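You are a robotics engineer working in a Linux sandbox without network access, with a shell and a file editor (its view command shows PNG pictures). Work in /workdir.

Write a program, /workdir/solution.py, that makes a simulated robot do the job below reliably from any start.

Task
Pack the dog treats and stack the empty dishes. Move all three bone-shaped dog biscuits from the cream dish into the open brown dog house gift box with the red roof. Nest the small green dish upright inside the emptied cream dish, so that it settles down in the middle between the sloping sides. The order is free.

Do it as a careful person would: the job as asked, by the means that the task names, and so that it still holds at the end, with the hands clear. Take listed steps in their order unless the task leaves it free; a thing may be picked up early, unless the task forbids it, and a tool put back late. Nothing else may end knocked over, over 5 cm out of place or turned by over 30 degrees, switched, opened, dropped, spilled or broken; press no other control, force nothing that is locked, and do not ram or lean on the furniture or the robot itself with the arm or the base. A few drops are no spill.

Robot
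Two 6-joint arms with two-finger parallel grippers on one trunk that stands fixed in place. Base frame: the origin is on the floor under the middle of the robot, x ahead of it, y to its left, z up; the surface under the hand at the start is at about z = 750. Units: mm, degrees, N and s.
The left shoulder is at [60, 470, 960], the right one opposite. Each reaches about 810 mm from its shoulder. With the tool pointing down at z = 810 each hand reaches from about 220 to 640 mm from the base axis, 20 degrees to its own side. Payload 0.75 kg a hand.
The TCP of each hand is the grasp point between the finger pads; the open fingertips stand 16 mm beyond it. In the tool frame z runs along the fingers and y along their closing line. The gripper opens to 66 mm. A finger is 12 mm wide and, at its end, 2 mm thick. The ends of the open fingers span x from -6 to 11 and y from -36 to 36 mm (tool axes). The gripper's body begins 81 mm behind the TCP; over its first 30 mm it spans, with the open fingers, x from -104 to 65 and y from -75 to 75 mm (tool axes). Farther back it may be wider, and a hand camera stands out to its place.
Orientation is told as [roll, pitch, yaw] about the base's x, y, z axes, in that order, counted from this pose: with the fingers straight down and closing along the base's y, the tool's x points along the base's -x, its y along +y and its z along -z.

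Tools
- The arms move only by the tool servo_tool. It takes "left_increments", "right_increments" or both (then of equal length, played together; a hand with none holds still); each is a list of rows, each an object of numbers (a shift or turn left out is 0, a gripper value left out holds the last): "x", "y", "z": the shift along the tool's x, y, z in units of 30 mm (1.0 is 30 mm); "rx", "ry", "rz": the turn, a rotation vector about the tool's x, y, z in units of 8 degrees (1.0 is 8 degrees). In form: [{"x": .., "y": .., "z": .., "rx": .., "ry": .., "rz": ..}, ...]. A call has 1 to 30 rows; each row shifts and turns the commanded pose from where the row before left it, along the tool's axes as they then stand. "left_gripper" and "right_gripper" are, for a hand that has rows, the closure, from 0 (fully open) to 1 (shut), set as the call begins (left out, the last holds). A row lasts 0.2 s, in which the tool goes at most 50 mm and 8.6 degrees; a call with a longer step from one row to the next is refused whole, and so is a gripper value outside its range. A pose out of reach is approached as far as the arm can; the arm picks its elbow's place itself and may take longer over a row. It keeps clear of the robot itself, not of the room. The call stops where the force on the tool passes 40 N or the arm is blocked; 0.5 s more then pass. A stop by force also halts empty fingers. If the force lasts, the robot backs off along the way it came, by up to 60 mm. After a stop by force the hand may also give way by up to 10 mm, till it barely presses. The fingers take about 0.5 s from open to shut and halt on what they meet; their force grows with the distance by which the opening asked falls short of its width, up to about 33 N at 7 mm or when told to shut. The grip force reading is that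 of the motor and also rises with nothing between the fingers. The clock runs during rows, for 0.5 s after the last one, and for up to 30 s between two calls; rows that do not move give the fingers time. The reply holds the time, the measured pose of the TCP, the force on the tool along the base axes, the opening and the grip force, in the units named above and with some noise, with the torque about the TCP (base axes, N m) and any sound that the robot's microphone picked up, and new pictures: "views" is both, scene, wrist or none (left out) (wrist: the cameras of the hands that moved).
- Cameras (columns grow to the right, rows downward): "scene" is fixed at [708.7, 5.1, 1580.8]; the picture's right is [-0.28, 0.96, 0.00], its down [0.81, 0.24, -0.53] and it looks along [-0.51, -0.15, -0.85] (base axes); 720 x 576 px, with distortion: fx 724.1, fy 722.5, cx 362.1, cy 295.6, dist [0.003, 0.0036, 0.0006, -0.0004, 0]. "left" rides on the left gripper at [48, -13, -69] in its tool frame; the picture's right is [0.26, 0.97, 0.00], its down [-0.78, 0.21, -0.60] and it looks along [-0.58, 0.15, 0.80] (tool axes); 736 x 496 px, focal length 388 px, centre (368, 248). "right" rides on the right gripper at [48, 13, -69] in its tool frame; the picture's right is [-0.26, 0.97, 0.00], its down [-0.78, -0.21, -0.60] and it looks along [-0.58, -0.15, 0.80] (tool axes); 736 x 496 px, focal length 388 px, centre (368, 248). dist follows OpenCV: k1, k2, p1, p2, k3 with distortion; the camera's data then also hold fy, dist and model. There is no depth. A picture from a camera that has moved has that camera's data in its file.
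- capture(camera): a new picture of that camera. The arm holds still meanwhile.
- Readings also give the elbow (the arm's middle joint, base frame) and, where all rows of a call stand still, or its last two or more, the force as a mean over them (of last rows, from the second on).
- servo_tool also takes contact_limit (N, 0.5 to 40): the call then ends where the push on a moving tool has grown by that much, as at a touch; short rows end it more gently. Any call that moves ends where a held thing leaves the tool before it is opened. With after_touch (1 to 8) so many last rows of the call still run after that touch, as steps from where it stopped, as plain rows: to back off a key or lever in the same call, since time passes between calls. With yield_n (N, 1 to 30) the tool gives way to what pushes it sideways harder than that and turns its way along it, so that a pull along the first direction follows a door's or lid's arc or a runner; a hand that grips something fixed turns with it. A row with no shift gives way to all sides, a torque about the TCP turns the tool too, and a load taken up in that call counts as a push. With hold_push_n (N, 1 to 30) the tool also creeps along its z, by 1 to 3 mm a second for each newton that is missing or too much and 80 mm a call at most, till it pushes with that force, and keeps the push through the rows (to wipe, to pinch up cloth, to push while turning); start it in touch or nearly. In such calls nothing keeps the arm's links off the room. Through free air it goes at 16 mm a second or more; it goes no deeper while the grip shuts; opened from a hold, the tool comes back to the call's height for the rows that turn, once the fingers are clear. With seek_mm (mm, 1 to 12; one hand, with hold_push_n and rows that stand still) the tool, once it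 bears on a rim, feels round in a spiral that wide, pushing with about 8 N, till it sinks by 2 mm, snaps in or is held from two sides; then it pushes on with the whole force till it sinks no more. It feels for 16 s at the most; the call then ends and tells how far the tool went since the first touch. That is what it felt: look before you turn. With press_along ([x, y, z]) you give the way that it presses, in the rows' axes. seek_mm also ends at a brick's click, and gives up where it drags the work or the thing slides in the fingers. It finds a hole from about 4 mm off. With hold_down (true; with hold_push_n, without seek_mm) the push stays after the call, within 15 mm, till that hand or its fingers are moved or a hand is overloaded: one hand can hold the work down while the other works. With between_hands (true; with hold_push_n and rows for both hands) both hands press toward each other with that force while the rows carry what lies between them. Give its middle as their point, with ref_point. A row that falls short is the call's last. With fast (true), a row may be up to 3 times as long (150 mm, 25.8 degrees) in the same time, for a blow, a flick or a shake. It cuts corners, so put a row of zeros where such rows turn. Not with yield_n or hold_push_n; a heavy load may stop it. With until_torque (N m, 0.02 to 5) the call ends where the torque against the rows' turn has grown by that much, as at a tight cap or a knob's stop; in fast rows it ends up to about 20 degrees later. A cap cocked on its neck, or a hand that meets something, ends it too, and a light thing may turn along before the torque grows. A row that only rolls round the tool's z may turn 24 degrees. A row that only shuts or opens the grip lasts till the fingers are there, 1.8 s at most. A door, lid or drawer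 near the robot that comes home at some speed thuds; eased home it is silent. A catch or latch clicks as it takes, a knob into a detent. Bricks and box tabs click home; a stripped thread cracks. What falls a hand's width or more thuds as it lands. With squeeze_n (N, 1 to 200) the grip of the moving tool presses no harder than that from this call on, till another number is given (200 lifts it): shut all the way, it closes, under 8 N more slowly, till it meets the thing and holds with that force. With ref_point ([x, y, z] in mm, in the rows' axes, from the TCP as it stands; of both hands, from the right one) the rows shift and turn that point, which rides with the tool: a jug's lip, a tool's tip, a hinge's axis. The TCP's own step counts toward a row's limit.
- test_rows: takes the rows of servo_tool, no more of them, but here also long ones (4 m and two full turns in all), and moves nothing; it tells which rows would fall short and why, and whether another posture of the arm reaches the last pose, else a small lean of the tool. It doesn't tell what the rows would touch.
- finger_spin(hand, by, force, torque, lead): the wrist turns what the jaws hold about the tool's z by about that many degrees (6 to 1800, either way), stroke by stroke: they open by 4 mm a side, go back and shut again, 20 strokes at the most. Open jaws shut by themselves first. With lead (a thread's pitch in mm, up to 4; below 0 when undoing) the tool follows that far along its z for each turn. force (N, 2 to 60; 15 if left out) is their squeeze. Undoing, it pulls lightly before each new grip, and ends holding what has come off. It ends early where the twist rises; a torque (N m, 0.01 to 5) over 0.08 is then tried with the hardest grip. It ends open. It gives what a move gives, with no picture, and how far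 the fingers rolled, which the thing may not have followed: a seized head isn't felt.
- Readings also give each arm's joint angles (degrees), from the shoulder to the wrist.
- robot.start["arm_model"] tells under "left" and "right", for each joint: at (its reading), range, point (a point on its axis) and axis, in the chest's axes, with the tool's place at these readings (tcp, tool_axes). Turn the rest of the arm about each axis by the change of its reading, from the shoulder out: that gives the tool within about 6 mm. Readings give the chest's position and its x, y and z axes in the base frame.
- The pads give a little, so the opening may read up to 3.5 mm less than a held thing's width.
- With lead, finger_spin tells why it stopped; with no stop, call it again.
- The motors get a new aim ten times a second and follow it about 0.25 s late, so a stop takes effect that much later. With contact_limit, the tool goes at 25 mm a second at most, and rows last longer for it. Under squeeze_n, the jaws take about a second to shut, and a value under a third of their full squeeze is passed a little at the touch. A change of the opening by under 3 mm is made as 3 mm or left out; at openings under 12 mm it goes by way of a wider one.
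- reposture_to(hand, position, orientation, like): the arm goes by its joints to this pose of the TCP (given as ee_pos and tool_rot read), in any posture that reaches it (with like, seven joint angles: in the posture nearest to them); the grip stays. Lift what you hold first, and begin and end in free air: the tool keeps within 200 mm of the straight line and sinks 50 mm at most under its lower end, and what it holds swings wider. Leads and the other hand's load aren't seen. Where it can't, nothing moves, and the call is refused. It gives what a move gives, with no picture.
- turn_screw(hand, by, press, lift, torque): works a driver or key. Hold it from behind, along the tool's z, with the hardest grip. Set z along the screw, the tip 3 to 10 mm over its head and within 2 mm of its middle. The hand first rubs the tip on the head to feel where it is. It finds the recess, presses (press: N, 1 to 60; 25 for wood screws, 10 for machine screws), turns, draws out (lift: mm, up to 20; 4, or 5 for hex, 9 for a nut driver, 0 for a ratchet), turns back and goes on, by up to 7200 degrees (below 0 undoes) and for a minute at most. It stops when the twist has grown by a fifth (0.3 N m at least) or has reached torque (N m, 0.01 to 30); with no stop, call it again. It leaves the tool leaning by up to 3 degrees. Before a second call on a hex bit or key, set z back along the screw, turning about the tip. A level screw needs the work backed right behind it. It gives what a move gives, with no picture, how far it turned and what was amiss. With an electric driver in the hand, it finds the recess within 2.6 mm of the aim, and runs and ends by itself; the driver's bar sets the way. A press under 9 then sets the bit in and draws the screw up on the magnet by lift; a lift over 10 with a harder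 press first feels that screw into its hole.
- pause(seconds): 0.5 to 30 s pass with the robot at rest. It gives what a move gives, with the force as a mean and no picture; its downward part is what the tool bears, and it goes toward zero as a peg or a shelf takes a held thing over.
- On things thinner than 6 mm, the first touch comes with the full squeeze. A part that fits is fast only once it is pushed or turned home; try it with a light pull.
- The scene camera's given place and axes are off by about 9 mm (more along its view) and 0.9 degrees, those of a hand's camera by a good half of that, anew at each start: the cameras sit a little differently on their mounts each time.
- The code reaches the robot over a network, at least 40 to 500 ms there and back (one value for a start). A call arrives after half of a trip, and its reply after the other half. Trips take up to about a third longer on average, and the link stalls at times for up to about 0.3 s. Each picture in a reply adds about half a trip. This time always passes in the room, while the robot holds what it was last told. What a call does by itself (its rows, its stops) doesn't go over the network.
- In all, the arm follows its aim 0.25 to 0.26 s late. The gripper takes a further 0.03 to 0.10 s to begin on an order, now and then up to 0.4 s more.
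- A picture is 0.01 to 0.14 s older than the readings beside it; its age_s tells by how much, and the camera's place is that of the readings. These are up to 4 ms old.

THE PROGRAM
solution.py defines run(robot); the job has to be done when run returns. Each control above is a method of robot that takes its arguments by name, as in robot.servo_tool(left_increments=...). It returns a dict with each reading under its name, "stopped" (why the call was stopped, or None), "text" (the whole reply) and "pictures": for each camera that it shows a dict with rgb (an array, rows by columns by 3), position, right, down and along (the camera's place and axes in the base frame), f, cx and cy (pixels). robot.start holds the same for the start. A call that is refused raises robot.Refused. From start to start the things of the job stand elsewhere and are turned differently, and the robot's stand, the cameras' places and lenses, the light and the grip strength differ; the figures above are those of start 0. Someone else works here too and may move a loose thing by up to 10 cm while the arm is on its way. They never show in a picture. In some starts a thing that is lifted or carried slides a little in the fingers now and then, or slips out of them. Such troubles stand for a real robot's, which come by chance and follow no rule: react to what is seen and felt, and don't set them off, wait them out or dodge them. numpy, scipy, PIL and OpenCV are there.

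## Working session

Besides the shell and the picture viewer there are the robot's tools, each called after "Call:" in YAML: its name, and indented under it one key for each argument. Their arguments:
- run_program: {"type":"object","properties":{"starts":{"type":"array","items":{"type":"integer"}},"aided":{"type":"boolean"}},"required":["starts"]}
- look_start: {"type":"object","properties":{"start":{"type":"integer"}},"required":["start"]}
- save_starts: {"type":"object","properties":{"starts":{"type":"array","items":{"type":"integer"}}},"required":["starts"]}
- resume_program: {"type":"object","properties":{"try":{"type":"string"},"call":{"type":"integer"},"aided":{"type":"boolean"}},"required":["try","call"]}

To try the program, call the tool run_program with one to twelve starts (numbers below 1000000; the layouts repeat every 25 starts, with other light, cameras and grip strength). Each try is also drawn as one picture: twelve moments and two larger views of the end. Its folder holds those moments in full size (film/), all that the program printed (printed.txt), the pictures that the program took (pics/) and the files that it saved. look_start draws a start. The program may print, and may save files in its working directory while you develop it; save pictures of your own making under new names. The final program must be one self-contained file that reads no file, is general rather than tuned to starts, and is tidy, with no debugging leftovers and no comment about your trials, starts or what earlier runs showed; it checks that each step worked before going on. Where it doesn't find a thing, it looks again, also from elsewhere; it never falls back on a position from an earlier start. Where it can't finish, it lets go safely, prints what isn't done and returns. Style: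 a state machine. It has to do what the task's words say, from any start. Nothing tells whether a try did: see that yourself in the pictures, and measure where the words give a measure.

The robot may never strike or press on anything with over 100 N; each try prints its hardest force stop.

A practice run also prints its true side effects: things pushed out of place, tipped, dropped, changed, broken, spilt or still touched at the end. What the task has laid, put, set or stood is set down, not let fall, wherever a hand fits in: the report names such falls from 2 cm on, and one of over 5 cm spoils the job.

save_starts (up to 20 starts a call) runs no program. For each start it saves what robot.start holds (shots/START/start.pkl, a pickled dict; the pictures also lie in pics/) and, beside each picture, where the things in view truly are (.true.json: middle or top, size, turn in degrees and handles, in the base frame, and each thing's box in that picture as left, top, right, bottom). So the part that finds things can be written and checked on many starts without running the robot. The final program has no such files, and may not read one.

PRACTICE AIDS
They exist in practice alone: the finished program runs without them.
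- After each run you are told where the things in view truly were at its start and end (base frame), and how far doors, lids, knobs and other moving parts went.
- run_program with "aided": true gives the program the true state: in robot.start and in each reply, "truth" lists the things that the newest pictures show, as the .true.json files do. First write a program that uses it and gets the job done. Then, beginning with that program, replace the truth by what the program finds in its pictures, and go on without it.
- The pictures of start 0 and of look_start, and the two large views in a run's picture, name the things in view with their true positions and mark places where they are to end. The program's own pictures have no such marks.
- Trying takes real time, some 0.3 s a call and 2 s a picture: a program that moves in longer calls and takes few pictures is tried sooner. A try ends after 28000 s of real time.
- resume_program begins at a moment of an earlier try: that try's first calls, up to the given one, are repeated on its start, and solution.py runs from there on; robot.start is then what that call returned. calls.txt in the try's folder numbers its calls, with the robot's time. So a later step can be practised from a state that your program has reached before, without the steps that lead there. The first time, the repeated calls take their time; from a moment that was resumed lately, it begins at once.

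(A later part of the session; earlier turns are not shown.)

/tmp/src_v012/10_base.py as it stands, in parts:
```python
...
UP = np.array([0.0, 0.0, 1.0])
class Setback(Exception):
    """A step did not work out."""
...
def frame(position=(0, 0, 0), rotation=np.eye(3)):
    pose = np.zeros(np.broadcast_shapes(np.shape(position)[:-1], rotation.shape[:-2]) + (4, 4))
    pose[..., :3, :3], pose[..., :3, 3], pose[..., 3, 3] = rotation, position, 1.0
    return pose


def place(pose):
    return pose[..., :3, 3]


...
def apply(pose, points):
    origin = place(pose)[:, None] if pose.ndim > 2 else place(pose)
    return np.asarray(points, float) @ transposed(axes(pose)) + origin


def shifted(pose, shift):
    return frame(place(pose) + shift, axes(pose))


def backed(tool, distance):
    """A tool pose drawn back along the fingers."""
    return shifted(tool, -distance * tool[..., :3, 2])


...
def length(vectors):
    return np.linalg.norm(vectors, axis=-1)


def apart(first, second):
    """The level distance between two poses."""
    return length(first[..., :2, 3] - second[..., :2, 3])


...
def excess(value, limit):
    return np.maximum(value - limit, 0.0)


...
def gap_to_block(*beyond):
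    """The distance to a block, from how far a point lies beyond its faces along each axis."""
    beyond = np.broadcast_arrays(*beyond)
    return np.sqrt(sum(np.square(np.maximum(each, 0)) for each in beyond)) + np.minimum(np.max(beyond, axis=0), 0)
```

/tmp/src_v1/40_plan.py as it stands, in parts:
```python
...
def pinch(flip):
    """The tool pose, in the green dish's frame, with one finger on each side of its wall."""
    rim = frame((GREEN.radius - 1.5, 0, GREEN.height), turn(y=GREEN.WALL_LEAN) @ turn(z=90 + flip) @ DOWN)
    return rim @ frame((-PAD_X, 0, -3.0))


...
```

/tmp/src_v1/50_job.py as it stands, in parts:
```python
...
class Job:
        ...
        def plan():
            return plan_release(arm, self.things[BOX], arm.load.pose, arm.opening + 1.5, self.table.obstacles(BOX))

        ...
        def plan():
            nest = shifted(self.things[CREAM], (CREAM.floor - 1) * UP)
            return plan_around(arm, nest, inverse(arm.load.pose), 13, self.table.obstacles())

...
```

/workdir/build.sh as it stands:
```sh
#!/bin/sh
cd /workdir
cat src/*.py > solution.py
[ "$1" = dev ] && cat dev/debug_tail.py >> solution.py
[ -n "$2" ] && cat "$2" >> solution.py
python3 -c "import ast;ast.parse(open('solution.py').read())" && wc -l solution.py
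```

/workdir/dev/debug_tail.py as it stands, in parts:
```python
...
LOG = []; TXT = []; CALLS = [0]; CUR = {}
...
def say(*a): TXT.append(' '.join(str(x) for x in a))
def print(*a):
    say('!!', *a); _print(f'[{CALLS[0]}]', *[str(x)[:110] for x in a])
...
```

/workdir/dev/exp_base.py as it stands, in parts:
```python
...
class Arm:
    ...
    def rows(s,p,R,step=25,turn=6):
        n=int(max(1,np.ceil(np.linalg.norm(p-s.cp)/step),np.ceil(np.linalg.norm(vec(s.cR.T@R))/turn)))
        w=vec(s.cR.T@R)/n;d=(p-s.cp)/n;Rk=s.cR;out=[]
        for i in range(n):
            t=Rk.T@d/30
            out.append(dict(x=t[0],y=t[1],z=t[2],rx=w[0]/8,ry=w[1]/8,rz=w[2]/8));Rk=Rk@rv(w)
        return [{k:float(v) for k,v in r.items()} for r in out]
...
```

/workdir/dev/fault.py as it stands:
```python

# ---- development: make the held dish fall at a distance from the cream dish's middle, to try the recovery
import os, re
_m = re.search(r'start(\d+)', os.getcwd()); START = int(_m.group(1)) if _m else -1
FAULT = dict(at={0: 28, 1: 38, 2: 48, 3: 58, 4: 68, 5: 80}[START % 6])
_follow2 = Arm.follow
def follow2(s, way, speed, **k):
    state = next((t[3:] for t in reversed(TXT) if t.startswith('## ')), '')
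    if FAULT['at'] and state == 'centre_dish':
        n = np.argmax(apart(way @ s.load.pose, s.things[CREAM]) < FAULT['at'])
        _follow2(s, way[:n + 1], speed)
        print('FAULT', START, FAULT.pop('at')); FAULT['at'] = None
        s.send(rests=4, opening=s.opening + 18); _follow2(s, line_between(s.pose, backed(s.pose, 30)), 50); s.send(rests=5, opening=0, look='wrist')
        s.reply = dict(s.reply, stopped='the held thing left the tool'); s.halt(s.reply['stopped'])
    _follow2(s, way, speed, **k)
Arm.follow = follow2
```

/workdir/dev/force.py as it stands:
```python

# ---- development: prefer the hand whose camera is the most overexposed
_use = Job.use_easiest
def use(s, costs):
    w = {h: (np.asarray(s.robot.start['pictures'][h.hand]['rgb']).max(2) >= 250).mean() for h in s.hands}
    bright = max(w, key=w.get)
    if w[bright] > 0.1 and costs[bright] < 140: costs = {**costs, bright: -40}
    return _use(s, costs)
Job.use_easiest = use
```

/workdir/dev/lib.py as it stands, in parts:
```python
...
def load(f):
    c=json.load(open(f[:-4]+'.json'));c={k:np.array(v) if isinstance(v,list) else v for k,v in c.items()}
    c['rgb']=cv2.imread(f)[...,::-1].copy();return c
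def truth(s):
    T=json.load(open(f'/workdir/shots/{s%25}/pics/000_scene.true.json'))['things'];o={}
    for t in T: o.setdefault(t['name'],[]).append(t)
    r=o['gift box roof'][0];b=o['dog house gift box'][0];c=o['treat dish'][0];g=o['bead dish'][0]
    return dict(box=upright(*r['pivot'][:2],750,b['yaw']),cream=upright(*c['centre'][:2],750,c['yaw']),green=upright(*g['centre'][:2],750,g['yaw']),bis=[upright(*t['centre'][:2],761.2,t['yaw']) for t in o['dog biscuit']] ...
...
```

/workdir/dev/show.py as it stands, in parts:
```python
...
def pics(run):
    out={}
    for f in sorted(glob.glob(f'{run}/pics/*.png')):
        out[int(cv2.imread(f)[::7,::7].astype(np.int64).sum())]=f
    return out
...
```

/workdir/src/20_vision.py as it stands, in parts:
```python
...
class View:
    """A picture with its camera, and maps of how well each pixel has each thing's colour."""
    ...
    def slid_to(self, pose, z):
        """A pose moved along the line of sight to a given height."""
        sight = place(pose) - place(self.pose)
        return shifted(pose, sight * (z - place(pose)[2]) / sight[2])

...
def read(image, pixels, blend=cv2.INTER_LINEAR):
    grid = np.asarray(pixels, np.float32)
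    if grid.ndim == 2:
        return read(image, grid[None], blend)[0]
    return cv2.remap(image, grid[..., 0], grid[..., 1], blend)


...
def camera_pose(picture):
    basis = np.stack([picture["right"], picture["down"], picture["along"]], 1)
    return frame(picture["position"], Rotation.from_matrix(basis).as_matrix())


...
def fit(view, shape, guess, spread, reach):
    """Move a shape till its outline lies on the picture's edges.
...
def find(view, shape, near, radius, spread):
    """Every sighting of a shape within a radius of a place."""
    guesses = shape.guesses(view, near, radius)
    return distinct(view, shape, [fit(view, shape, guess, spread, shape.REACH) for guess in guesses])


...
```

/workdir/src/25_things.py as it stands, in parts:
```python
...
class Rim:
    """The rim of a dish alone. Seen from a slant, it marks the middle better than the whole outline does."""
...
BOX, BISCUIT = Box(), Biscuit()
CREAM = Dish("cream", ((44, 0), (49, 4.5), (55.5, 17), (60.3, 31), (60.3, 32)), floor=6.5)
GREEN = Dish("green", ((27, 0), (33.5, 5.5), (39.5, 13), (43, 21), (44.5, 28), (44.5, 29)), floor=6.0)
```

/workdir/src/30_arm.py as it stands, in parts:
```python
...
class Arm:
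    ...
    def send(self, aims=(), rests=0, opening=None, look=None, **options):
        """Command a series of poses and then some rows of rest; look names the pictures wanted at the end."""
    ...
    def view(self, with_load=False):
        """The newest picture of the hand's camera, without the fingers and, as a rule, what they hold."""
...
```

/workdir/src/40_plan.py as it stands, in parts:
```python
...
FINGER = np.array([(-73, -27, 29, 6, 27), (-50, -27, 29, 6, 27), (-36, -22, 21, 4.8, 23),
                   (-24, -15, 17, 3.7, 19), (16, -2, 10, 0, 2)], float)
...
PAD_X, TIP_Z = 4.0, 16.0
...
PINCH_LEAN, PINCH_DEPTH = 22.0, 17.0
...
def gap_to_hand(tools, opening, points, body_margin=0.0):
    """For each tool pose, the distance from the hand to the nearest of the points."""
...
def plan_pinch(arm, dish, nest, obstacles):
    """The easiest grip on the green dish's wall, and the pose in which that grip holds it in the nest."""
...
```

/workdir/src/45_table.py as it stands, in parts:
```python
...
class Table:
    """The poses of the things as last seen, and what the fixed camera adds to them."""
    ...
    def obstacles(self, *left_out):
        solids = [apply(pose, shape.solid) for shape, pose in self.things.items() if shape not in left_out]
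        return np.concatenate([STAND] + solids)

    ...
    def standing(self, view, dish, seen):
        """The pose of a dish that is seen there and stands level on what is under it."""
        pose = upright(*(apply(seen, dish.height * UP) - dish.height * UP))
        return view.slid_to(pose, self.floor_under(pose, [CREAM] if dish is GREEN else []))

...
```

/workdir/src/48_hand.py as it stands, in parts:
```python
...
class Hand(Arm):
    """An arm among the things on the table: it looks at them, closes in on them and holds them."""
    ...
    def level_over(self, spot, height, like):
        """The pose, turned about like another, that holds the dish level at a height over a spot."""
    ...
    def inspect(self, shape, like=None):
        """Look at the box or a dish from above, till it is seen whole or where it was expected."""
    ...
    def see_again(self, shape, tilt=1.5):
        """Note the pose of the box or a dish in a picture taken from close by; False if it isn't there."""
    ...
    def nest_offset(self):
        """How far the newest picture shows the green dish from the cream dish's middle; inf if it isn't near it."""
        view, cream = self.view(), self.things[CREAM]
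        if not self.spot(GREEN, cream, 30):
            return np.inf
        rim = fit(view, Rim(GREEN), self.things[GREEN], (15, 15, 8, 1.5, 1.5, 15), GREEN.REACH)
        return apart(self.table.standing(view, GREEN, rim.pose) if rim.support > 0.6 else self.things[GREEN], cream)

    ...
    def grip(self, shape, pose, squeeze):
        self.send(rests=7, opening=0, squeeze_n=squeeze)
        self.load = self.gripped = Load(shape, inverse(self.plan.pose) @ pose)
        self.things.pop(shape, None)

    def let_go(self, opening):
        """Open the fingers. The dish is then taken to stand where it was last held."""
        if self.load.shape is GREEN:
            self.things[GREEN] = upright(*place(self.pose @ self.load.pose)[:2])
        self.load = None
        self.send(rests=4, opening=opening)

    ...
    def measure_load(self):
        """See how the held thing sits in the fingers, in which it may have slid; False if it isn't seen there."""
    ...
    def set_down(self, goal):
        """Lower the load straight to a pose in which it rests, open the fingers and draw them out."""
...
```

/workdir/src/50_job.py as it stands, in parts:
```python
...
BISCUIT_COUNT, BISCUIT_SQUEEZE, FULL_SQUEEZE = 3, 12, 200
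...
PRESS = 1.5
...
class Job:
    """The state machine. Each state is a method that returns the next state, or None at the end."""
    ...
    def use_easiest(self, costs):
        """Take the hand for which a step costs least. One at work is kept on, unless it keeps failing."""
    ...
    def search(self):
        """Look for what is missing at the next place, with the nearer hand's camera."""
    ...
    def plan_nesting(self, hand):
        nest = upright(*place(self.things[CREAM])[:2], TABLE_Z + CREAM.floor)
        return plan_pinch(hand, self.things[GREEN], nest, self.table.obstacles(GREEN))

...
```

```bash
cd /workdir && cat > dev/t_regrip.py <<'EOF'
from dev.lib import *
class R: start=pickle.load(open('shots/0/start.pkl','rb'))
T=Table(R);H=[Hand(R,h,T) for h in ('right','left')]
def room(plan,cream,green):
    """radial room of the outer fingertip, at the cream rim's height, to the cream's rim and to the green's"""
    t=plan.pose;out=[]
    for s in (1,-1):
        p=apply(t,(PAD_X,s*(plan.opening/2+1),TIP_Z));d=t[:3,2]
        a=p+d*(782-p[2])/d[2];b=p+d*(785.5-p[2])/d[2]
        out.append((length((b-place(green))[:2])-45.5,56-length((a-place(cream))[:2])))
    return max(out)
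if __name__=='__main__':
  off=float(sys.argv[1]);rows=[]
  for s in (0,1,3,4,9,12,23):
    t=truth(s)
    for a in range(0,360,45):
        g=shifted(t['cream'],(off*np.cos(np.radians(a)),off*np.sin(np.radians(a)),6.5))
        T.things.update({BOX:t['box'],CREAM:t['cream'],GREEN:g})
        P=[plan_pinch(h,g,shifted(t['cream'],6.5*UP),T.obstacles(GREEN))[0] for h in H]
        rows.append([(p.cost,*room(p,t['cream'],g)) for p in P])
    r=np.array(rows[-8:]);print(s,'right',' '.join('%3.0f/%4.1f'%(c,x) for c,_,x in r[:,0]),'| left',' '.join('%3.0f/%4.1f'%(c,x) for c,_,x in r[:,1]))
  r=np.array(rows);b=r[np.arange(len(r)),r[:,:,0].argmin(1)]
  print('one hand: room to cream',np.percentile(r[:,:,2],[0,10,50]),'best hand',np.percentile(b[:,2],[0,10,50]),'room to green',np.percentile(b[:,1],[0,50]),'cost',np.percentile(b[:,0],[50,90,100]))
EOF
python3 -m dev.t_regrip 6
```

```text
0 right 144/ 2.4 118/ 8.0 101/ 8.9 118/ 7.7 143/ 2.0 126/-2.6 106/-3.0 128/-2.1 | left 140/ 2.4 109/-2.8 103/-3.0 115/-2.6 139/ 2.0  96/ 8.6  96/ 8.6 107/ 8.4
1 right  71/ 8.8  73/ 8.9  82/ 8.9  81/-3.0  77/-3.1  83/-3.0  92/-2.7  76/ 8.8 | left  68/ 8.8 100/ 7.3  86/-2.9  80/-3.0  75/-3.1  96/ 8.2  75/ 8.9  71/ 8.9
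3 right  71/ 8.8  72/ 8.9  74/ 8.9  88/ 8.6  79/-3.1  82/-3.0  83/-2.9  85/ 7.8 | left  71/ 8.8  76/ 8.3  96/-2.9  89/-3.0  79/-3.1  90/-2.6  89/ 8.9  80/ 8.9
4 right  71/ 8.8  75/ 8.7  67/ 8.9  95/ 8.2  79/-3.1  88/-2.6  79/-3.0  96/ 7.8 | left  74/ 8.8  70/ 8.9  88/ 7.5 106/-3.1  83/-3.1  79/-3.1  94/ 8.6  96/ 8.9
9 right 121/-2.2 102/ 7.4  90/ 8.9  86/ 8.9 101/ 7.9 119/-2.6  99/-3.1  93/-3.1 | left  93/-3.1  92/-3.1  97/-3.0 102/ 7.6  80/ 8.9  86/ 8.9  89/ 8.6 104/ 8.4
12 right 149/ 2.4 124/ 8.0  97/ 8.6  94/ 8.6 134/ 6.0 135/-2.6 107/-2.8 105/-2.8 | left 143/ 2.4 139/-1.6 106/-3.1 116/-2.6 148/ 2.0 121/ 7.1  97/ 8.9 107/ 7.4
23 right  72/ 8.8  77/ 8.9  75/ 8.9  89/ 8.8  79/-3.1  90/-2.9  86/-2.9  82/ 8.3 | left  73/ 8.8  77/ 8.6  98/-2.9 100/-2.9  81/-3.1  86/-2.8  92/ 8.9  86/ 8.9
one hand: room to cream [-3.1 -3.1  7.4] best hand [-3.1 -3.1  8.5] room to green [9. 9.] cost [ 85.6 118.3 142.6]
```

```bash
cd /workdir && cat > /tmp/e.py <<'EOF'
from dev.ed import sub
sub(40, '''def gap_to_hand(tools, opening, points, body_margin=0.0):
    """For each tool pose, the distance from the hand to the nearest of the points."""
''', '''def gap_to_hand(tools, opening, points, body_margin=0.0, hollow=True):
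    """For each tool pose, how far the nearest point is from the hand, which is hollow between the fingers or not."""
''')
sub(40, '''    gap = gap_to_block(0.95 * np.maximum(left - x, x - right), np.maximum(pad + inner - y, 0.92 * (y - pad - outer)),
                       np.maximum(z - TIP_Z, FINGER[0, 0] - z))
''', '''    sideways = np.maximum(pad + inner - y if hollow else -np.inf, 0.92 * (y - pad - outer))
    gap = gap_to_block(0.95 * np.maximum(left - x, x - right), sideways, np.maximum(z - TIP_Z, FINGER[0, 0] - z))
''')
sub(40, '''    opening, depth = (18, PINCH_DEPTH - 3) if cramped else (24, PINCH_DEPTH)
''', '''    opening, depth, inset = (18, PINCH_DEPTH - 3, 2.5) if cramped else (24, PINCH_DEPTH, 0.8)
''')
sub(40, 'frame((GREEN.radius - 0.8, 0, GREEN.height)', 'frame((GREEN.radius - inset, 0, GREEN.height)')
sub(40, '2 * excess(4, gap_to_hand(tools, opening, near)) ** 2', '2 * excess(4, gap_to_hand(tools, opening, near, hollow=False)) ** 2')
EOF
python3 - < /tmp/e.py && python3 -m dev.t_regrip 6 && python3 -m dev.t_regrip 9 | tail -1 && python3 -m dev.t_regrip 0.1 | tail -3
```

```text
0 right 129/ 7.4  86/10.1  74/10.6  86/ 9.4 148/ 6.2 228/ 1.6 269/-1.3 223/ 2.8 | left 117/ 7.4 159/10.6 188/ 9.2 198/ 3.2 106/ 7.0  68/10.3  68/10.6  76/10.1
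1 right  42/10.5  45/10.6  55/10.1  98/ 8.2 159/ 4.5 141/ 4.2  80/ 8.6  47/10.0 | left  39/10.5  65/ 9.0 136/ 4.7 200/ 2.4 109/ 7.0  72/10.3  52/10.6  43/10.6
3 right  43/10.5  44/10.6  51/10.4  60/10.3  92/ 7.7 174/ 4.0 101/ 6.4  53/10.0 | left  44/10.6  46/10.0  92/ 7.2 185/ 2.6 156/ 4.5  82/ 8.8  62/10.1  51/10.6
4 right  43/10.5  49/10.1  45/10.6  67/ 9.4 103/ 7.0 194/ 2.4 132/ 5.5  67/ 9.0 | left  47/10.6  41/10.6  55/ 9.2 117/ 5.8  96/ 7.7  63/10.3  65/10.6  67/10.6
9 right 122/ 7.4  79/10.1  63/10.6  57/10.6  69/ 9.6 125/ 5.6 228/ 1.2 218/ 2.8 | left 116/ 7.4  82/10.4  80/10.1  83/ 9.3  54/10.6  57/10.6  61/10.6  72/10.1
12 right 112/ 7.4  92/10.1  73/10.5  64/10.3  98/ 7.7 131/ 6.7  83/ 9.7  74/10.4 | left 116/ 7.4 193/10.0 254/ 6.4 245/ 1.0 156/ 5.3  95/ 9.4  68/10.6  77/10.1
23 right  43/10.5  50/10.6  53/10.6  61/10.3  88/ 8.4 158/ 5.6  90/ 7.2  50/10.0 | left  47/10.6  48/10.0  86/ 7.9 174/ 3.4 172/ 3.7 105/ 8.2  66/10.1  59/10.6
one hand: room to cream [-1.3  3.7  9.9] best hand [ 7.   7.7 10.3] room to green [7.3 7.3] cost [ 66.  101.3 117.5]
one hand: room to cream [-4.3  4.3 12.1] best hand [ 7.9  9.7 13.3] room to green [7.3 7.3] cost [ 45.7  89.5 103.8]
12 right 154/ 4.7 152/ 4.7 151/ 4.7 151/ 4.7 152/ 4.7 154/ 4.6 153/ 4.7 153/ 4.7 | left 156/ 4.6 158/ 4.6 158/ 4.5 157/ 4.6 156/ 4.6 154/ 4.7 154/ 4.7 155/ 4.7
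23 right 128/ 4.7 129/ 4.7 130/ 4.6 132/ 4.6 133/ 4.5 132/ 4.6 131/ 4.6 129/ 4.7 | left 130/ 4.7 130/ 4.7 131/ 4.7 132/ 4.6 134/ 4.5 134/ 4.5 133/ 4.6 131/ 4.7
one hand: room to cream [4.5 4.5 4.6] best hand [4.5 4.6 4.7] room to green [7.3 7.3] cost [131.6 152.8 154. ]
```

```bash
cd /workdir && python3 - <<'EOF'
import glob,re,numpy as np
o=[]
for f in glob.glob('runs/0[12]*/log.txt'):
    if int(f[5:8])<12: continue
    L=open(f).read().split('\n');st=None;k=0
    for l in L:
        if l.startswith('##'): st=l[3:];k=0
        elif l.startswith('[') and st=='take_dish':
            k+=1
            if k==3: o.append((float(re.search(r'op ([\d.-]+)',l).group(1)),f[5:18]))
o.sort();print(len(o),o[:3],o[-6:])
EOF
cat > /tmp/e.py <<'EOF'
from dev.ed import sub
sub(48, '''    def set_down(self, goal):
        """Lower the load straight to a pose in which it rests, open the fingers and draw them out."""
        self.way_out = self.pose
        try:
''', '''    def lower(self, goal):
        """Bring the load straight down to a pose in which it rests."""
        try:
''')
sub(48, '''                raise
        self.way_out = backed(self.pose, 45)
''', '''                raise

    def leave_load(self):
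        """Open the fingers a little and draw them out."""
        self.way_out = backed(self.pose, 45)
''')
sub(50, '''        hand.set_down(goal)
''', '''        hand.way_out = hand.pose
        hand.lower(goal)
        hand.leave_load()
''')
sub(50, '''    def set_dish(self):
        self.hand.set_down(self.hand.level_over(self.things[CREAM], CREAM.floor - PRESS, self.hand.pose))
        self.nestings += 1
''', '''    def set_dish(self):
        """Lower the green dish into the middle, and mend its place before the fingers let go of it."""
        hand = self.hand
        hand.way_out = hand.pose
        for _ in range(3):
            hand.lower(hand.level_over(self.things[CREAM], CREAM.floor - PRESS, hand.pose))
            hand.send(look="wrist")
            if not (hand.measure_load() and hand.see_again(CREAM, 0.5)):
                break
            self.things[CREAM] = self.table.standing(hand.view(), CREAM, self.things[CREAM])
            if apart(hand.pose @ hand.load.pose, self.things[CREAM]) < 3:
                break
        hand.leave_load()
        self.nestings += 1
''')
sub(50, '''    def check_dishes(self):
        """See whether the green dish sits in the middle of the cream dish, or else whether that is empty."""
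        plans = {hand: self.plan_nesting(hand) for hand in self.hands}
        hand = self.use_easiest({hand: pinch.cost for hand, (pinch, _) in plans.items()})
        if not hand.levelled and BOX in self.things:
            hand.inspect(BOX)
        cream = hand.inspect(CREAM, plans[hand][1])
        if hand.nest_offset() < np.interp(self.nestings, (1, 2, 4), (5, 6, 9)):
''', '''    def ready_for_nesting(self, most=np.inf):
        """Take the hand with the easiest grip on the green dish, counting no cost above most; gives its plan."""
        plans = {hand: self.plan_nesting(hand) for hand in self.hands}
        hand = self.use_easiest({hand: min(pinch.cost, most) for hand, (pinch, _) in plans.items()})
        if not hand.levelled and BOX in self.things:
            hand.inspect(BOX)
        return plans[hand]

    def may_reseat(self):
        """Whether the green dish, which is in the cream dish, is worth another try and leaves room for a finger."""
        return self.nestings < 3 and self.reaches < 4 and any(
            self.plan_nesting(hand)[0].cost < EASY_GRIP for hand in self.hands)

    def check_dishes(self):
        """See whether the green dish sits in the middle of the cream dish, or else whether that is empty."""
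        _, nest_pose = self.ready_for_nesting(EASY_GRIP)
        hand = self.hand
        cream = hand.inspect(CREAM, nest_pose)
        offset = hand.nest_offset()
        if offset < CENTRED or offset < SEATED and not self.may_reseat():
''')
sub(50, '''        hand = self.hand
        green = hand.inspect(GREEN, self.plan_nesting(hand)[0].pose)
''', '''        pinch, _ = self.ready_for_nesting()
        hand, self.reaches = self.hand, self.reaches + 1
        green = hand.inspect(GREEN, pinch.pose)
''')
sub(50, '''        hand.grip(GREEN, self.target, FULL_SQUEEZE)
''', '''        hand.grip(GREEN, self.target, FULL_SQUEEZE)
        if hand.opening > ONE_WALL:
            hand.let_go(hand.plan.opening)
            raise Setback("the fingers have caught more than the green dish's wall")
''')
sub(50, '''        return self.nestings < 3 and self.reaches < 4 and any(
            self.plan_nesting(hand)[0].cost < EASY_GRIP for hand in self.hands)
''', '''        return self.dish_tries < 3 and any(self.plan_nesting(hand)[0].cost < EASY_GRIP for hand in self.hands)
''')
sub(50, 'hand, self.reaches = self.hand, self.reaches + 1', 'hand, self.dish_tries = self.hand, self.dish_tries + 1')
sub(50, 'self.packed = self.nestings = 0', 'self.packed = self.dish_tries = 0')
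sub(50, '''        self.nestings += 1
''', '')
sub(50, '''# A thing is set down by''', '''# Fingers that stay farther apart than this hold more than the green dish's wall.
ONE_WALL = 6.0
# Within these offsets the green dish is in the cream dish's middle, and still stands flat and clear of its side.
CENTRED, SEATED = 5.5, 9.0
# Up to this cost a grip has room for the fingers between the two dishes.
EASY_GRIP = 110.0
# A thing is set down by''')
EOF
python3 - < /tmp/e.py
cat > dev/collect.py <<'EOF'

# ---- test only: three set-downs with deliberate offsets, both pictures each time
def set_dish(self):
    say('##', 'set_dish')
    hand = self.hand; hand.way_out = hand.pose; rnd = np.random.default_rng(CALLS[0])
    for k in range(4):
        off = np.r_[rnd.normal(0, 2.5, 2), 0] * (k in (1, 2))
        hand.lower(hand.level_over(shifted(self.things[CREAM], off), CREAM.floor - PRESS, hand.pose))
        before = self.things[CREAM]
        hand.send(look="both")
        ok = hand.measure_load(), hand.see_again(CREAM, 0.5)
        raw = self.things[CREAM]
        self.things[CREAM] = self.table.standing(hand.view(), CREAM, raw)
        g = hand.pose @ hand.load.pose
        say('   REST', CALLS[0], ok, 'blind', place(g) - place(before), 'raw', place(g) - place(raw), 'std', place(g) - place(self.things[CREAM]))
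        LOG.append(dict(kind='rest', call=CALLS[0], before=before, g=g, shift=self.table.shift, cast=self.table.cast, truth=dict(self.robot.last), key=int(np.asarray(hand.reply['pictures']['scene']['rgb'])[::7, ::7].astype(np.int64).sum())))
    hand.leave_load()
    return self.check_dishes
Job.set_dish = set_dish
EOF
./build.sh dev dev/collect.py && cat src/*.py | awk 'length>120' | wc -l && grep -n "set_down\|nestings" src/* dev/force.py dev/fault.py
```

```text
104 [(0.0, '012_start105/'), (0.0, '014_start124/'), (0.0, '014_start124/')] [(3.8, '014_start215/'), (4.1, '012_start113/'), (4.1, '013_start102/'), (4.1, '015_start29/l'), (4.1, '015_start29/l'), (4.3, '013_start123/')]
1787 solution.py
0
```

Call:
run_program:
  starts: [523,514,510,215,26,219,102]
  aided: true

```text
start 523: the program ran to its end; ended at 178 s after 69 calls; force stops 0; side effects: none; picture: runs/024_start523/film.png
truly, at the start (base frame, mm): dog biscuit middle [328.0, 4.0, 761.0], turned -87.0 degrees; dog house gift box middle [498.0, 99.0, 794.0], turned 155.0 degrees; dog biscuit middle [350.0, 0.0, 761.0], turned -94.0 degrees; dog biscuit middle [372.0, -4.0, 761.0], turned -88.0 degrees; bead dish middle [383.0, -257.0, 765.0], turned -171.0 degrees; treat dish middle [350.0, 0.0, 766.0], turned -90.0 degrees; gift box roof middle [489.0, 79.0, 850.0], turned to 200.0 degrees (shut 0.0, open 200.0); stamping platform lid middle [545.0, 240.0, 764.0], turned to -0.3 degrees (shut 0.0, open 180.0); stamping platform middle [549.0, 240.0, 759.0], turned -90.0 degrees
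truly, at the end (base frame, mm): dog house gift box middle [498.0, 99.0, 794.0], turned 156.0 degrees; dog biscuit middle [507.0, 115.0, 773.0], turned -25.0 degrees; bead dish middle [348.0, -10.0, 772.0], turned -137.0 degrees; treat dish middle [351.0, -9.0, 766.0], turned -91.0 degrees; cream card middle [490.0, 430.0, 750.0], its own corners [[450.0, 480.0, 750.0], [457.0, 375.0, 750.0], [531.0, 380.0, 750.0], [523.0, 485.0, 750.0]], 100% lying open; kraft card middle [500.0, 560.0, 750.0], its own corners [[468.0, 615.0, 750.0], [459.0, 511.0, 750.0], [532.0, 504.0, 750.0], [542.0, 609.0, 750.0]], 100% lying open; stamp scrubbing pad middle [520.0, -610.0, 757.0], turned -90.0 degrees; small acrylic block middle [586.0, -320.0, 762.0], turned -85.0 degrees; stamping platform lid middle [545.0, 240.0, 764.0], turned to -0.3 degrees (shut 0.0, open 180.0); stamping platform middle [549.0, 240.0, 759.0], turned -90.0 degrees; woof word stamp middle [565.0, 235.0, 760.0], turned 90.0 degrees; blue card blank middle [650.0, 510.0, 750.0], its own corners [[573.0, 612.0, 750.0], [580.0, 402.0, 750.0], [728.0, 407.0, 750.0], [720.0, 617.0, 750.0]], 100% lying open
truly, parts that move: gift box roof turns from 0 (shut) to 200 (open) degrees: 200 at the start, 200 to 200 on the way, 200 at the end; stamping platform lid turns from 0 (shut) to 180 (open) degrees: -0.3 at the start, -0.3 to -0.3 on the way, -0.3 at the end
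[69] Done: the biscuits are in the box and the green dish is nested in the cream dish.
calls 69 real s 272 cpu s 21

start 514: the program ran to its end; ended at 218 s after 94 calls; force stops 0; side effects: none; picture: runs/024_start514/film.png
truly, at the start (base frame, mm): dog biscuit middle [328.0, -46.0, 761.0], turned -87.0 degrees; dog house gift box middle [559.0, -33.0, 794.0], turned 20.0 degrees; dog biscuit middle [350.0, -50.0, 761.0], turned -94.0 degrees; dog biscuit middle [372.0, -54.0, 761.0], turned -88.0 degrees; bead dish middle [361.0, -231.0, 765.0], turned -24.0 degrees; treat dish middle [350.0, -50.0, 766.0], turned -90.0 degrees; gift box roof middle [551.0, -13.0, 850.0], turned to 200.0 degrees (shut 0.0, open 200.0); stamping platform lid middle [545.0, 190.0, 764.0], turned to -0.3 degrees (shut 0.0, open 180.0); stamping platform middle [549.0, 190.0, 759.0], turned -90.0 degrees; woof word stamp middle [565.0, 185.0, 760.0], turned 90.0 degrees
truly, at the end (base frame, mm): dog biscuit middle [563.0, -36.0, 760.0], turned 170.0 degrees; dog house gift box middle [559.0, -33.0, 794.0], turned 20.0 degrees; dog biscuit middle [575.0, -52.0, 755.0], turned 24.0 degrees; dog biscuit middle [556.0, -16.0, 755.0], turned 8.0 degrees; bead dish middle [349.0, -48.0, 772.0], turned -38.0 degrees; treat dish middle [349.0, -51.0, 766.0], turned -89.0 degrees; cream card middle [490.0, 380.0, 750.0], its own corners [[449.0, 430.0, 750.0], [457.0, 325.0, 750.0], [531.0, 330.0, 750.0], [523.0, 435.0, 750.0]], 100% lying open; kraft card middle [500.0, 510.0, 750.0], its own corners [[468.0, 566.0, 750.0], [459.0, 461.0, 750.0], [532.0, 454.0, 750.0], [541.0, 559.0, 750.0]], 100% lying open; small acrylic block middle [586.0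, -370.0, 762.0], turned -85.0 degrees; stamp scrubbing pad middle [520.0, -660.0, 757.0], turned -90.0 degrees; blue card blank middle [650.0, 460.0, 750.0], its own corners [[572.0, 562.0, 750.0], [580.0, 352.0, 750.0], [728.0, 358.0, 750.0], [720.0, 568.0, 750.0]], 100% lying open; white card scrap middle [583.0, -239.0, 750.0], its own corners [[541.0, -185.0, 750.0], [541.0, -293.0, 750.0], [625.0, -294.0, 750.0], [625.0, -186.0, 750.0]], 100% lying open
truly, parts that move: gift box roof turns from 0 (shut) to 200 (open) degrees: 200 at the start, 200 to 200 on the way, 200 at the end; stamping platform lid turns from 0 (shut) to 180 (open) degrees: -0.3 at the start, -0.3 to -0.3 on the way, -0.3 at the end
[94] Done: the biscuits are in the box and the green dish is nested in the cream dish.
calls 94 real s 335 cpu s 21

start 510: the program ran to its end; ended at 197 s after 71 calls; force stops 0; side effects: none; picture: runs/024_start510/film.png
truly, at the start (base frame, mm): dog biscuit middle [328.0, 54.0, 761.0], turned -87.0 degrees; dog house gift box middle [537.0, 77.0, 794.0], turned 24.0 degrees; dog biscuit middle [350.0, 50.0, 761.0], turned -94.0 degrees; dog biscuit middle [372.0, 46.0, 761.0], turned -88.0 degrees; bead dish middle [337.0, -154.0, 765.0], turned -143.0 degrees; treat dish middle [350.0, 50.0, 766.0], turned -90.0 degrees; gift box roof middle [528.0, 97.0, 850.0], turned to 200.0 degrees (shut 0.0, open 200.0); stamping platform lid middle [545.0, 290.0, 764.0], turned to -0.3 degrees (shut 0.0, open 180.0); stamping platform middle [549.0, 290.0, 759.0], turned -90.0 degrees; woof word stamp middle [565.0, 285.0, 760.0], turned 90.0 degrees; white card scrap middle [583.0, -140.0, 750.0], its own corners [[541.0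, -85.0, 750.0], [541.0, -193.0, 750.0], [625.0, -194.0, 750.0], [625.0, -86.0, 750.0]], 100% lying open
truly, at the end (base frame, mm): dog house gift box middle [537.0, 77.0, 794.0], turned 24.0 degrees; dog biscuit middle [550.0, 64.0, 764.0], turned 22.0 degrees; dog biscuit middle [552.0, 60.0, 773.0], turned 23.0 degrees; bead dish middle [353.0, 48.0, 772.0], turned -101.0 degrees; treat dish middle [349.0, 46.0, 766.0], turned -90.0 degrees; cream card middle [490.0, 480.0, 750.0], its own corners [[450.0, 530.0, 750.0], [457.0, 425.0, 750.0], [531.0, 430.0, 750.0], [523.0, 535.0, 750.0]], 100% lying open; stamp scrubbing pad middle [520.0, -560.0, 757.0], turned -90.0 degrees; kraft card middle [500.0, 610.0, 750.0], its own corners [[468.0, 665.0, 750.0], [459.0, 561.0, 750.0], [532.0, 554.0, 750.0], [542.0, 659.0, 750.0]], 100% lying open; stamping platform lid middle [545.0, 290.0, 764.0], turned to -0.3 degrees (shut 0.0, open 180.0); stamping platform middle [549.0, 290.0, 759.0], turned -90.0 degrees; woof word stamp middle [565.0, 285.0, 760.0], turned 90.0 degrees; small acrylic block middle [586.0, -270.0, 762.0], turned -85.0 degrees; bowl stamp middle [644.0, -565.0, 756.0], turned -90.0 degrees
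truly, parts that move: gift box roof turns from 0 (shut) to 200 (open) degrees: 200 at the start, 200 to 200 on the way, 200 at the end; stamping platform lid turns from 0 (shut) to 180 (open) degrees: -0.3 at the start, -0.3 to -0.3 on the way, -0.3 at the end
[71] Done: the biscuits are in the box and the green dish is nested in the cream dish.
calls 71 real s 289 cpu s 18

start 215: the program ran to its end; ended at 192 s after 73 calls; force stops 0; side effects: none; picture: runs/024_start215/film.png
truly, at the start (base frame, mm): dog biscuit middle [328.0, 54.0, 761.0], turned -87.0 degrees; dog house gift box middle [617.0, 139.0, 794.0], turned 97.0 degrees; dog biscuit middle [350.0, 50.0, 761.0], turned -94.0 degrees; dog biscuit middle [372.0, 46.0, 761.0], turned -88.0 degrees; bead dish middle [402.0, -112.0, 765.0], turned -15.0 degrees; treat dish middle [350.0, 50.0, 766.0], turned -90.0 degrees; white card scrap middle [583.0, -139.0, 750.0], its own corners [[541.0, -85.0, 750.0], [541.0, -193.0, 750.0], [625.0, -194.0, 750.0], [625.0, -86.0, 750.0]], 100% lying open; gift box roof middle [595.0, 136.0, 850.0], turned to 200.0 degrees (shut 0.0, open 200.0); small acrylic block middle [586.0, -270.0, 762.0], turned -85.0 degrees
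truly, at the end (base frame, mm): dog house gift box middle [615.0, 139.0, 794.0], turned 99.0 degrees; bead dish middle [348.0, 58.0, 772.0], turned 32.0 degrees; treat dish middle [347.0, 60.0, 766.0], turned -92.0 degrees; stamp scrubbing pad middle [520.0, -560.0, 757.0], turned -90.0 degrees; stamping platform lid middle [545.0, 290.0, 764.0], turned to -0.3 degrees (shut 0.0, open 180.0); stamping platform middle [549.0, 290.0, 759.0], turned -90.0 degrees; small acrylic block middle [586.0, -270.0, 762.0], turned -85.0 degrees
truly, parts that move: gift box roof turns from 0 (shut) to 200 (open) degrees: 200 at the start, 200 to 200 on the way, 200 at the end; stamping platform lid turns from 0 (shut) to 180 (open) degrees: -0.3 at the start, -0.3 to -0.3 on the way, -0.3 at the end
[30] Setback: the biscuit is no longer where it was
[73] Done: the biscuits are in the box and the green dish is nested in the cream dish.
calls 73 real s 287 cpu s 20

start 26: the program ran to its end; ended at 202 s after 74 calls; force stops 0; side effects: none; picture: runs/024_start26/film.png
truly, at the start (base frame, mm): dog biscuit middle [378.0, -46.0, 761.0], turned -87.0 degrees; dog house gift box middle [542.0, -132.0, 794.0], turned 157.0 degrees; dog biscuit middle [400.0, -50.0, 761.0], turned -94.0 degrees; dog biscuit middle [422.0, -54.0, 761.0], turned -88.0 degrees; bead dish middle [458.0, -255.0, 765.0], turned -87.0 degrees; treat dish middle [400.0, -50.0, 766.0], turned -90.0 degrees; gift box roof middle [533.0, -152.0, 850.0], turned to 200.0 degrees (shut 0.0, open 200.0)
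truly, at the end (base frame, mm): dog biscuit middle [547.0, -114.0, 755.0], turned -26.0 degrees; dog house gift box middle [542.0, -132.0, 794.0], turned 157.0 degrees; dog biscuit middle [546.0, -112.0, 764.0], turned 153.0 degrees; dog biscuit middle [545.0, -108.0, 773.0], turned 161.0 degrees; bead dish middle [403.0, -60.0, 772.0], turned -86.0 degrees; treat dish middle [401.0, -60.0, 766.0], turned -87.0 degrees; gift box roof middle [533.0, -152.0, 850.0], turned to 200.0 degrees (shut 0.0, open 200.0); small acrylic block middle [636.0, -370.0, 762.0], turned -85.0 degrees; stamp scrubbing pad middle [570.0, -660.0, 757.0], turned -90.0 degrees
truly, parts that move: gift box roof turns from 0 (shut) to 200 (open) degrees: 200 at the start, 200 to 200 on the way, 200 at the end; stamping platform lid turns from 0 (shut) to 180 (open) degrees: -0.3 at the start, -0.3 to -0.3 on the way, -0.3 at the end
[46] Setback: the green dish is no longer where it was
[74] Done: the biscuits are in the box and the green dish is nested in the cream dish.
calls 74 real s 302 cpu s 20

start 219: the program ran to its end; ended at 200 s after 70 calls; force stops 0; side effects: none; picture: runs/024_start219/film.png
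truly, at the start (base frame, mm): dog biscuit middle [328.0, 4.0, 761.0], turned -87.0 degrees; dog house gift box middle [489.0, 11.0, 794.0], turned -165.0 degrees; dog biscuit middle [350.0, 0.0, 761.0], turned -94.0 degrees; dog biscuit middle [372.0, -4.0, 761.0], turned -88.0 degrees; bead dish middle [310.0, -150.0, 765.0], turned -67.0 degrees; treat dish middle [350.0, 0.0, 766.0], turned -90.0 degrees; gift box roof middle [494.0, -10.0, 850.0], turned to 200.0 degrees (shut 0.0, open 200.0); stamping platform lid middle [545.0, 240.0, 764.0], turned to -0.3 degrees (shut 0.0, open 180.0); white card scrap middle [583.0, -189.0, 750.0], its own corners [[541.0, -135.0, 750.0], [541.0, -243.0, 750.0], [625.0, -244.0, 750.0], [625.0, -136.0, 750.0]], 100% lying open; stamping platform middle [549.0, 240.0, 759.0], turned -90.0 degrees; woof word stamp middle [565.0, 235.0, 760.0], turned 90.0 degrees
truly, at the end (base frame, mm): dog house gift box middle [489.0, 11.0, 794.0], turned -165.0 degrees; dog biscuit middle [484.0, 40.0, 759.0], turned 16.0 degrees; dog biscuit middle [487.0, 27.0, 767.0], turned 7.0 degrees; bead dish middle [353.0, -8.0, 772.0], turned -45.0 degrees; treat dish middle [351.0, -7.0, 766.0], turned -89.0 degrees; cream card middle [490.0, 430.0, 750.0], its own corners [[449.0, 480.0, 750.0], [457.0, 375.0, 750.0], [531.0, 380.0, 750.0], [523.0, 485.0, 750.0]], 100% lying open; stamp scrubbing pad middle [520.0, -610.0, 757.0], turned -90.0 degrees; small acrylic block middle [586.0, -320.0, 762.0], turned -85.0 degrees; stamping platform lid middle [545.0, 240.0, 764.0], turned to -0.3 degrees (shut 0.0, open 180.0); stamping platform middle [549.0, 240.0, 759.0], turned -90.0 degrees; woof word stamp middle [565.0, 235.0, 760.0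], turned 90.0 degrees
truly, parts that move: gift box roof turns from 0 (shut) to 200 (open) degrees: 200 at the start, 200 to 200 on the way, 200 at the end; stamping platform lid turns from 0 (shut) to 180 (open) degrees: -0.3 at the start, -0.3 to -0.3 on the way, -0.3 at the end
[70] Done: the biscuits are in the box and the green dish is nested in the cream dish.
calls 70 real s 285 cpu s 17

start 102: the program ran to its end; ended at 188 s after 72 calls; force stops 0; side effects: none; picture: runs/024_start102/film.png
truly, at the start (base frame, mm): dog biscuit middle [328.0, -46.0, 761.0], turned -87.0 degrees; dog house gift box middle [531.0, -37.0, 794.0], turned -136.0 degrees; dog biscuit middle [350.0, -50.0, 761.0], turned -94.0 degrees; dog biscuit middle [372.0, -54.0, 761.0], turned -88.0 degrees; bead dish middle [343.0, -317.0, 765.0], turned 76.0 degrees; treat dish middle [350.0, -50.0, 766.0], turned -90.0 degrees; gift box roof middle [546.0, -53.0, 850.0], turned to 200.0 degrees (shut 0.0, open 200.0); white card scrap middle [583.0, -239.0, 750.0], its own corners [[541.0, -185.0, 750.0], [541.0, -293.0, 750.0], [625.0, -294.0, 750.0], [625.0, -186.0, 750.0]], 100% lying open; stamping platform lid middle [545.0, 190.0, 764.0], turned to -0.3 degrees (shut 0.0, open 180.0); small acrylic block middle [586.0, -370.0, 762.0], turned -85.0 degrees; stamping platform middle [549.0, 190.0, 759.0], turned -90.0 degrees; woof word stamp middle [565.0, 185.0, 760.0], turned 90.0 degrees
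truly, at the end (base frame, mm): dog biscuit middle [526.0, -19.0, 773.0], turned 35.0 degrees; dog house gift box middle [531.0, -37.0, 794.0], turned -135.0 degrees; dog biscuit middle [522.0, -19.0, 755.0], turned 41.0 degrees; dog biscuit middle [523.0, -17.0, 764.0], turned 39.0 degrees; bead dish middle [348.0, -41.0, 772.0], turned 98.0 degrees; treat dish middle [346.0, -40.0, 766.0], turned -89.0 degrees; cream card middle [490.0, 380.0, 750.0], its own corners [[449.0, 430.0, 750.0], [457.0, 325.0, 750.0], [531.0, 330.0, 750.0], [523.0, 435.0, 750.0]], 100% lying open; kraft card middle [500.0, 510.0, 750.0], its own corners [[468.0, 566.0, 750.0], [459.0, 461.0, 750.0], [532.0, 454.0, 750.0], [541.0, 559.0, 750.0]], 100% lying open; stamp scrubbing pad middle [520.0, -660.0, 757.0], turned -90.0 degrees; blue card blank middle [650.0, 460.0, 750.0], its own corners [[572.0, 562.0, 750.0], [580.0, 352.0, 750.0], [728.0, 358.0, 750.0], [720.0, 568.0, 750.0]], 100% lying open; stamping platform lid middle [545.0, 190.0, 764.0], turned to -0.3 degrees (shut 0.0, open 180.0)
truly, parts that move: gift box roof turns from 0 (shut) to 200 (open) degrees: 200 at the start, 200 to 200 on the way, 200 at the end; stamping platform lid turns from 0 (shut) to 180 (open) degrees: -0.3 at the start, -0.3 to -0.3 on the way, -0.3 at the end
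[72] Done: the biscuits are in the box and the green dish is nested in the cream dish.
calls 72 real s 280 cpu s 17
```

```bash
cd /workdir && cat > dev/t_rest.py <<'EOF'
from dev.lib import *
from dev.show import pics
import re
E=[]
for run in sorted(glob.glob(f'runs/{sys.argv[1]}*')):
    LG=pickle.load(open(run+'/log.pkl','rb'));txt=open(run+'/log.txt').read();P=pics(run)
    for l in LG:
        if l['kind']!='rest': continue
        g,c=l['truth']['bead dish'][0],l['truth']['treat dish'[:9]][0];t=np.array(g[:2])-c[:2]
        m=re.search(r'REST %d \((.*?)\) blind \[(.*?)\] raw \[(.*?)\] std \[(.*?)\]'%l['call'],txt)
        v=[np.array(m.group(k).split(),float) for k in (2,3,4)]
        p=load(P[l['key']]);V=View(p,shifted(camera_pose(p),l['shift']),l['cast'])
        fc=find(V,CREAM,place(l['before']),30,(15,15,3,.5,.5,15));fg=find(V,GREEN,place(l['before']),30,(15,15,3,.5,.5,15))
        s=np.full(2,np.nan);sup=(0,0)
        if fc and fg:
            a=V.slid_to(fc[0].pose,750);b=fit(V,Rim(GREEN),V.slid_to(fg[0].pose,756.5),(15,15,3,1.5,1.5,15),7)
            s=(place(V.slid_to(b.pose,756.5))-place(a))[:2];sup=(fc[0].support,b.support)
        E.append([length(x[:2]-t) for x in (*v,s)])
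        print(run[9:].ljust(8),l['call'],m.group(1)[::6],'true',t,'z',g[2],'| err blind',v[0][:2]-t,'raw',v[1][:2]-t,'z %.1f'%v[1][2],'std',v[2][:2]-t,'scene',s-t,np.round(sup,2).tolist())
E=np.array(E);print(np.sqrt(np.nanmean(E**2,0)).round(2).tolist(),np.nanmax(E,0))
EOF
python3 -m dev.t_rest 024 | cut -c1-150
```

```text
start102 58 TT true [5. 2.] z 772.0 | err blind [-1.2 -1.8] raw [ 1.2 -1.4] z 7.3 std [-0.9 -0.7] scene [-1.2  0.5] [0.82, 0.84]
start102 61 TT true [4. 6.] z 773.0 | err blind [-1.3 -1.3] raw [ 1.4 -1.9] z 7.5 std [ 0.  -1.4] scene [-1.2 -0.2] [0.85, 0.79]
start102 64 TT true [-1.  2.] z 773.0 | err blind [-0.2 -1.2] raw [ 1.4 -0.8] z 7.4 std [ 0.4 -0.3] scene [-1.5 -0.8] [0.9, 0.82]
start102 67 TT true [0. 1.] z 772.0 | err blind [-2.5  1.8] raw [-0.9  0.8] z 9.2 std [-2.4  1.5] scene [-2.   0.5] [0.9, 0.83]
start215 59 TT true [ 2. -1.] z 772.0 | err blind [-0.7  0.2] raw [-2.9 -0.2] z 9.3 std [-1.9 -0.4] scene [ 0.2 -0.9] [0.86, 0.83]
start215 62 TT true [6. 2.] z 772.0 | err blind [-2.4  0.4] raw [-2.7  0.5] z 8.7 std [-2.1  0.3] scene [-0.2 -0.2] [0.87, 0.88]
start215 65 TT true [2. 2.] z 772.0 | err blind [-2.   0.4] raw [0.  0.2] z 8.4 std [0.6 0. ] scene [ 0.3 -0.1] [0.88, 0.87]
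start215 68 TT true [0. 0.] z 772.0 | err blind [ 0.5 -0.8] raw [-5.1 -0.8] z 10.5 std [-2.7 -1.3] scene [-0.7 -1.2] [0.83, 0.81]
start219 55 TT true [0. 0.] z 772.0 | err blind [ 2.  -3.3] raw [-0.9  0.8] z 8.4 std [-0.9 -2. ] scene [-2.9 -1.5] [0.82, 0.77]
start219 58 TT true [ 3. -1.] z 775.0 | err blind [-1.6 -1.4] raw [1.1 3.9] z 9.8 std [0.9 2.4] scene [-4.8 -0.7] [0.81, 0.79]
start219 61 TT true [-2.  0.] z 772.0 | err blind [0.3 3. ] raw [-1.4  4.4] z 9.0 std [-1.3  1.5] scene [-2.  -2.1] [0.79, 0.82]
start219 64 TT true [ 2. -1.] z 772.0 | err blind [0.  1.6] raw [-1.8  2.3] z 8.6 std [-2.  -1.4] scene [-1.2 -0.9] [0.69, 0.81]
start26  60 TT true [1. 0.] z 772.0 | err blind [-1.3 -0.2] raw [-0.6  0.3] z 8.5 std [-2.4  1. ] scene [-0.8 -0.1] [0.73, 0.67]
start26  63 TT true [9. 5.] z 772.0 | err blind [-1.5  2. ] raw [ 0.8 -0.1] z 7.6 std [-1.2  0.7] scene [-0.8  0.7] [0.66, 0.68]
start26  66 TT true [4. 3.] z 773.0 | err blind [-2.8  1.3] raw [-1.5  1.2] z 9.9 std [-3.4  1.9] scene [-0.7  0.4] [0.68, 0.66]
start26  69 TT true [3. 0.] z 773.0 | err blind [-1.   0.3] raw [0.5 0.3] z 9.1 std [-1.1  0.7] scene [-1.7 -0.3] [0.75, 0.6]
start510 57 TT true [0. 2.] z 773.0 | err blind [-0.2 -1. ] raw [-0.3 -0.5] z 9.1 std [-1.7 -1. ] scene [0.2 1. ] [0.87, 0.77]
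start510 60 TF true [7. 9.] z 773.0 | err blind [-2.1 -0.4] raw [-2.1 -0.4] z 10.0 std [-2.1 -0.4] scene [0.2 0.2] [0.88, 0.84]
start510 63 TT true [1. 6.] z 773.0 | err blind [-2.5 -0.4] raw [-1.9  0.9] z 9.7 std [-2.5  0.4] scene [1.7 0.5] [0.85, 0.8]
start510 66 TT true [3. 1.] z 773.0 | err blind [-2.1  0.2] raw [-0.9  0.5] z 9.3 std [-1.9 -0.1] scene [1.  0.3] [0.86, 0.73]
start514 57 TT true [5. 1.] z 772.0 | err blind [-1.9 -0.2] raw [-4.3  2.5] z 10.4 std [-3.5  2.2] scene [nan nan] [0, 0]
start514 60 TT true [7. 2.] z 772.0 | err blind [-4.3  3.2] raw [-1.1 -1.7] z 7.9 std [-3.5 -1. ] scene [nan nan] [0, 0]
start514 63 TT true [3. 6.] z 772.0 | err blind [-3.8 -1. ] raw [-5.3  2.8] z 10.3 std [-5.1  2.6] scene [-1.4 -2. ] [0.65, 0.63]
start514 66 TF true [ 6. -3.] z 773.0 | err blind [-5.1  3.1] raw [-5.1  3.1] z 11.0 std [-5.1  3.1] scene [nan nan] [0, 0]
start514 80 TT true [1. 1.] z 772.0 | err blind [ 0.3 -1.3] raw [ 1.8 -1.1] z 6.6 std [ 1.3 -1.3] scene [-0.5 -1.3] [0.83, 0.86]
start514 83 TT true [ 6. -2.] z 772.0 | err blind [ 0.6 -1.3] raw [ 1.6 -1.3] z 6.3 std [ 1.3 -1.4] scene [-1.1 -1.2] [0.83, 0.82]
start514 86 TT true [1. 1.] z 772.0 | err blind [ 1.8 -0.7] raw [ 2.6 -1. ] z 5.9 std [ 1.5 -1.4] scene [-0.5 -0.9] [0.83, 0.84]
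start514 89 TT true [-1.  3.] z 772.0 | err blind [ 0.2 -0.7] raw [-0.2  0.7] z 7.9 std [-0.1  0.7] scene [-0.8 -0.9] [0.87, 0.84]
start523 55 TT true [-2.  1.] z 773.0 | err blind [ 1.1 -0.3] raw [-0.4  1. ] z 8.6 std [1.1 1.2] scene [2.1 1.1] [0.82, 0.76]
start523 58 TT true [-2.  1.] z 772.0 | err blind [2.6 1.4] raw [1.4 1.6] z 7.8 std [2.8 1.6] scene [ 1.8 -3.2] [0.82, 0.62]
start523 61 TT true [0. 0.] z 772.0 | err blind [1.7 1.7] raw [0.4 1.3] z 7.5 std [1.8 1.4] scene [ 1.7 -1.4] [0.82, 0.74]
start523 64 TT true [-2. -1.] z 772.0 | err blind [2.2 1.1] raw [0.3 1. ] z 7.3 std [2.  1.2] scene [ 1.6 -2.1] [0.79, 0.78]
[2.56, 2.77, 2.67, 1.97] [6.  6.  6.  4.8]
```

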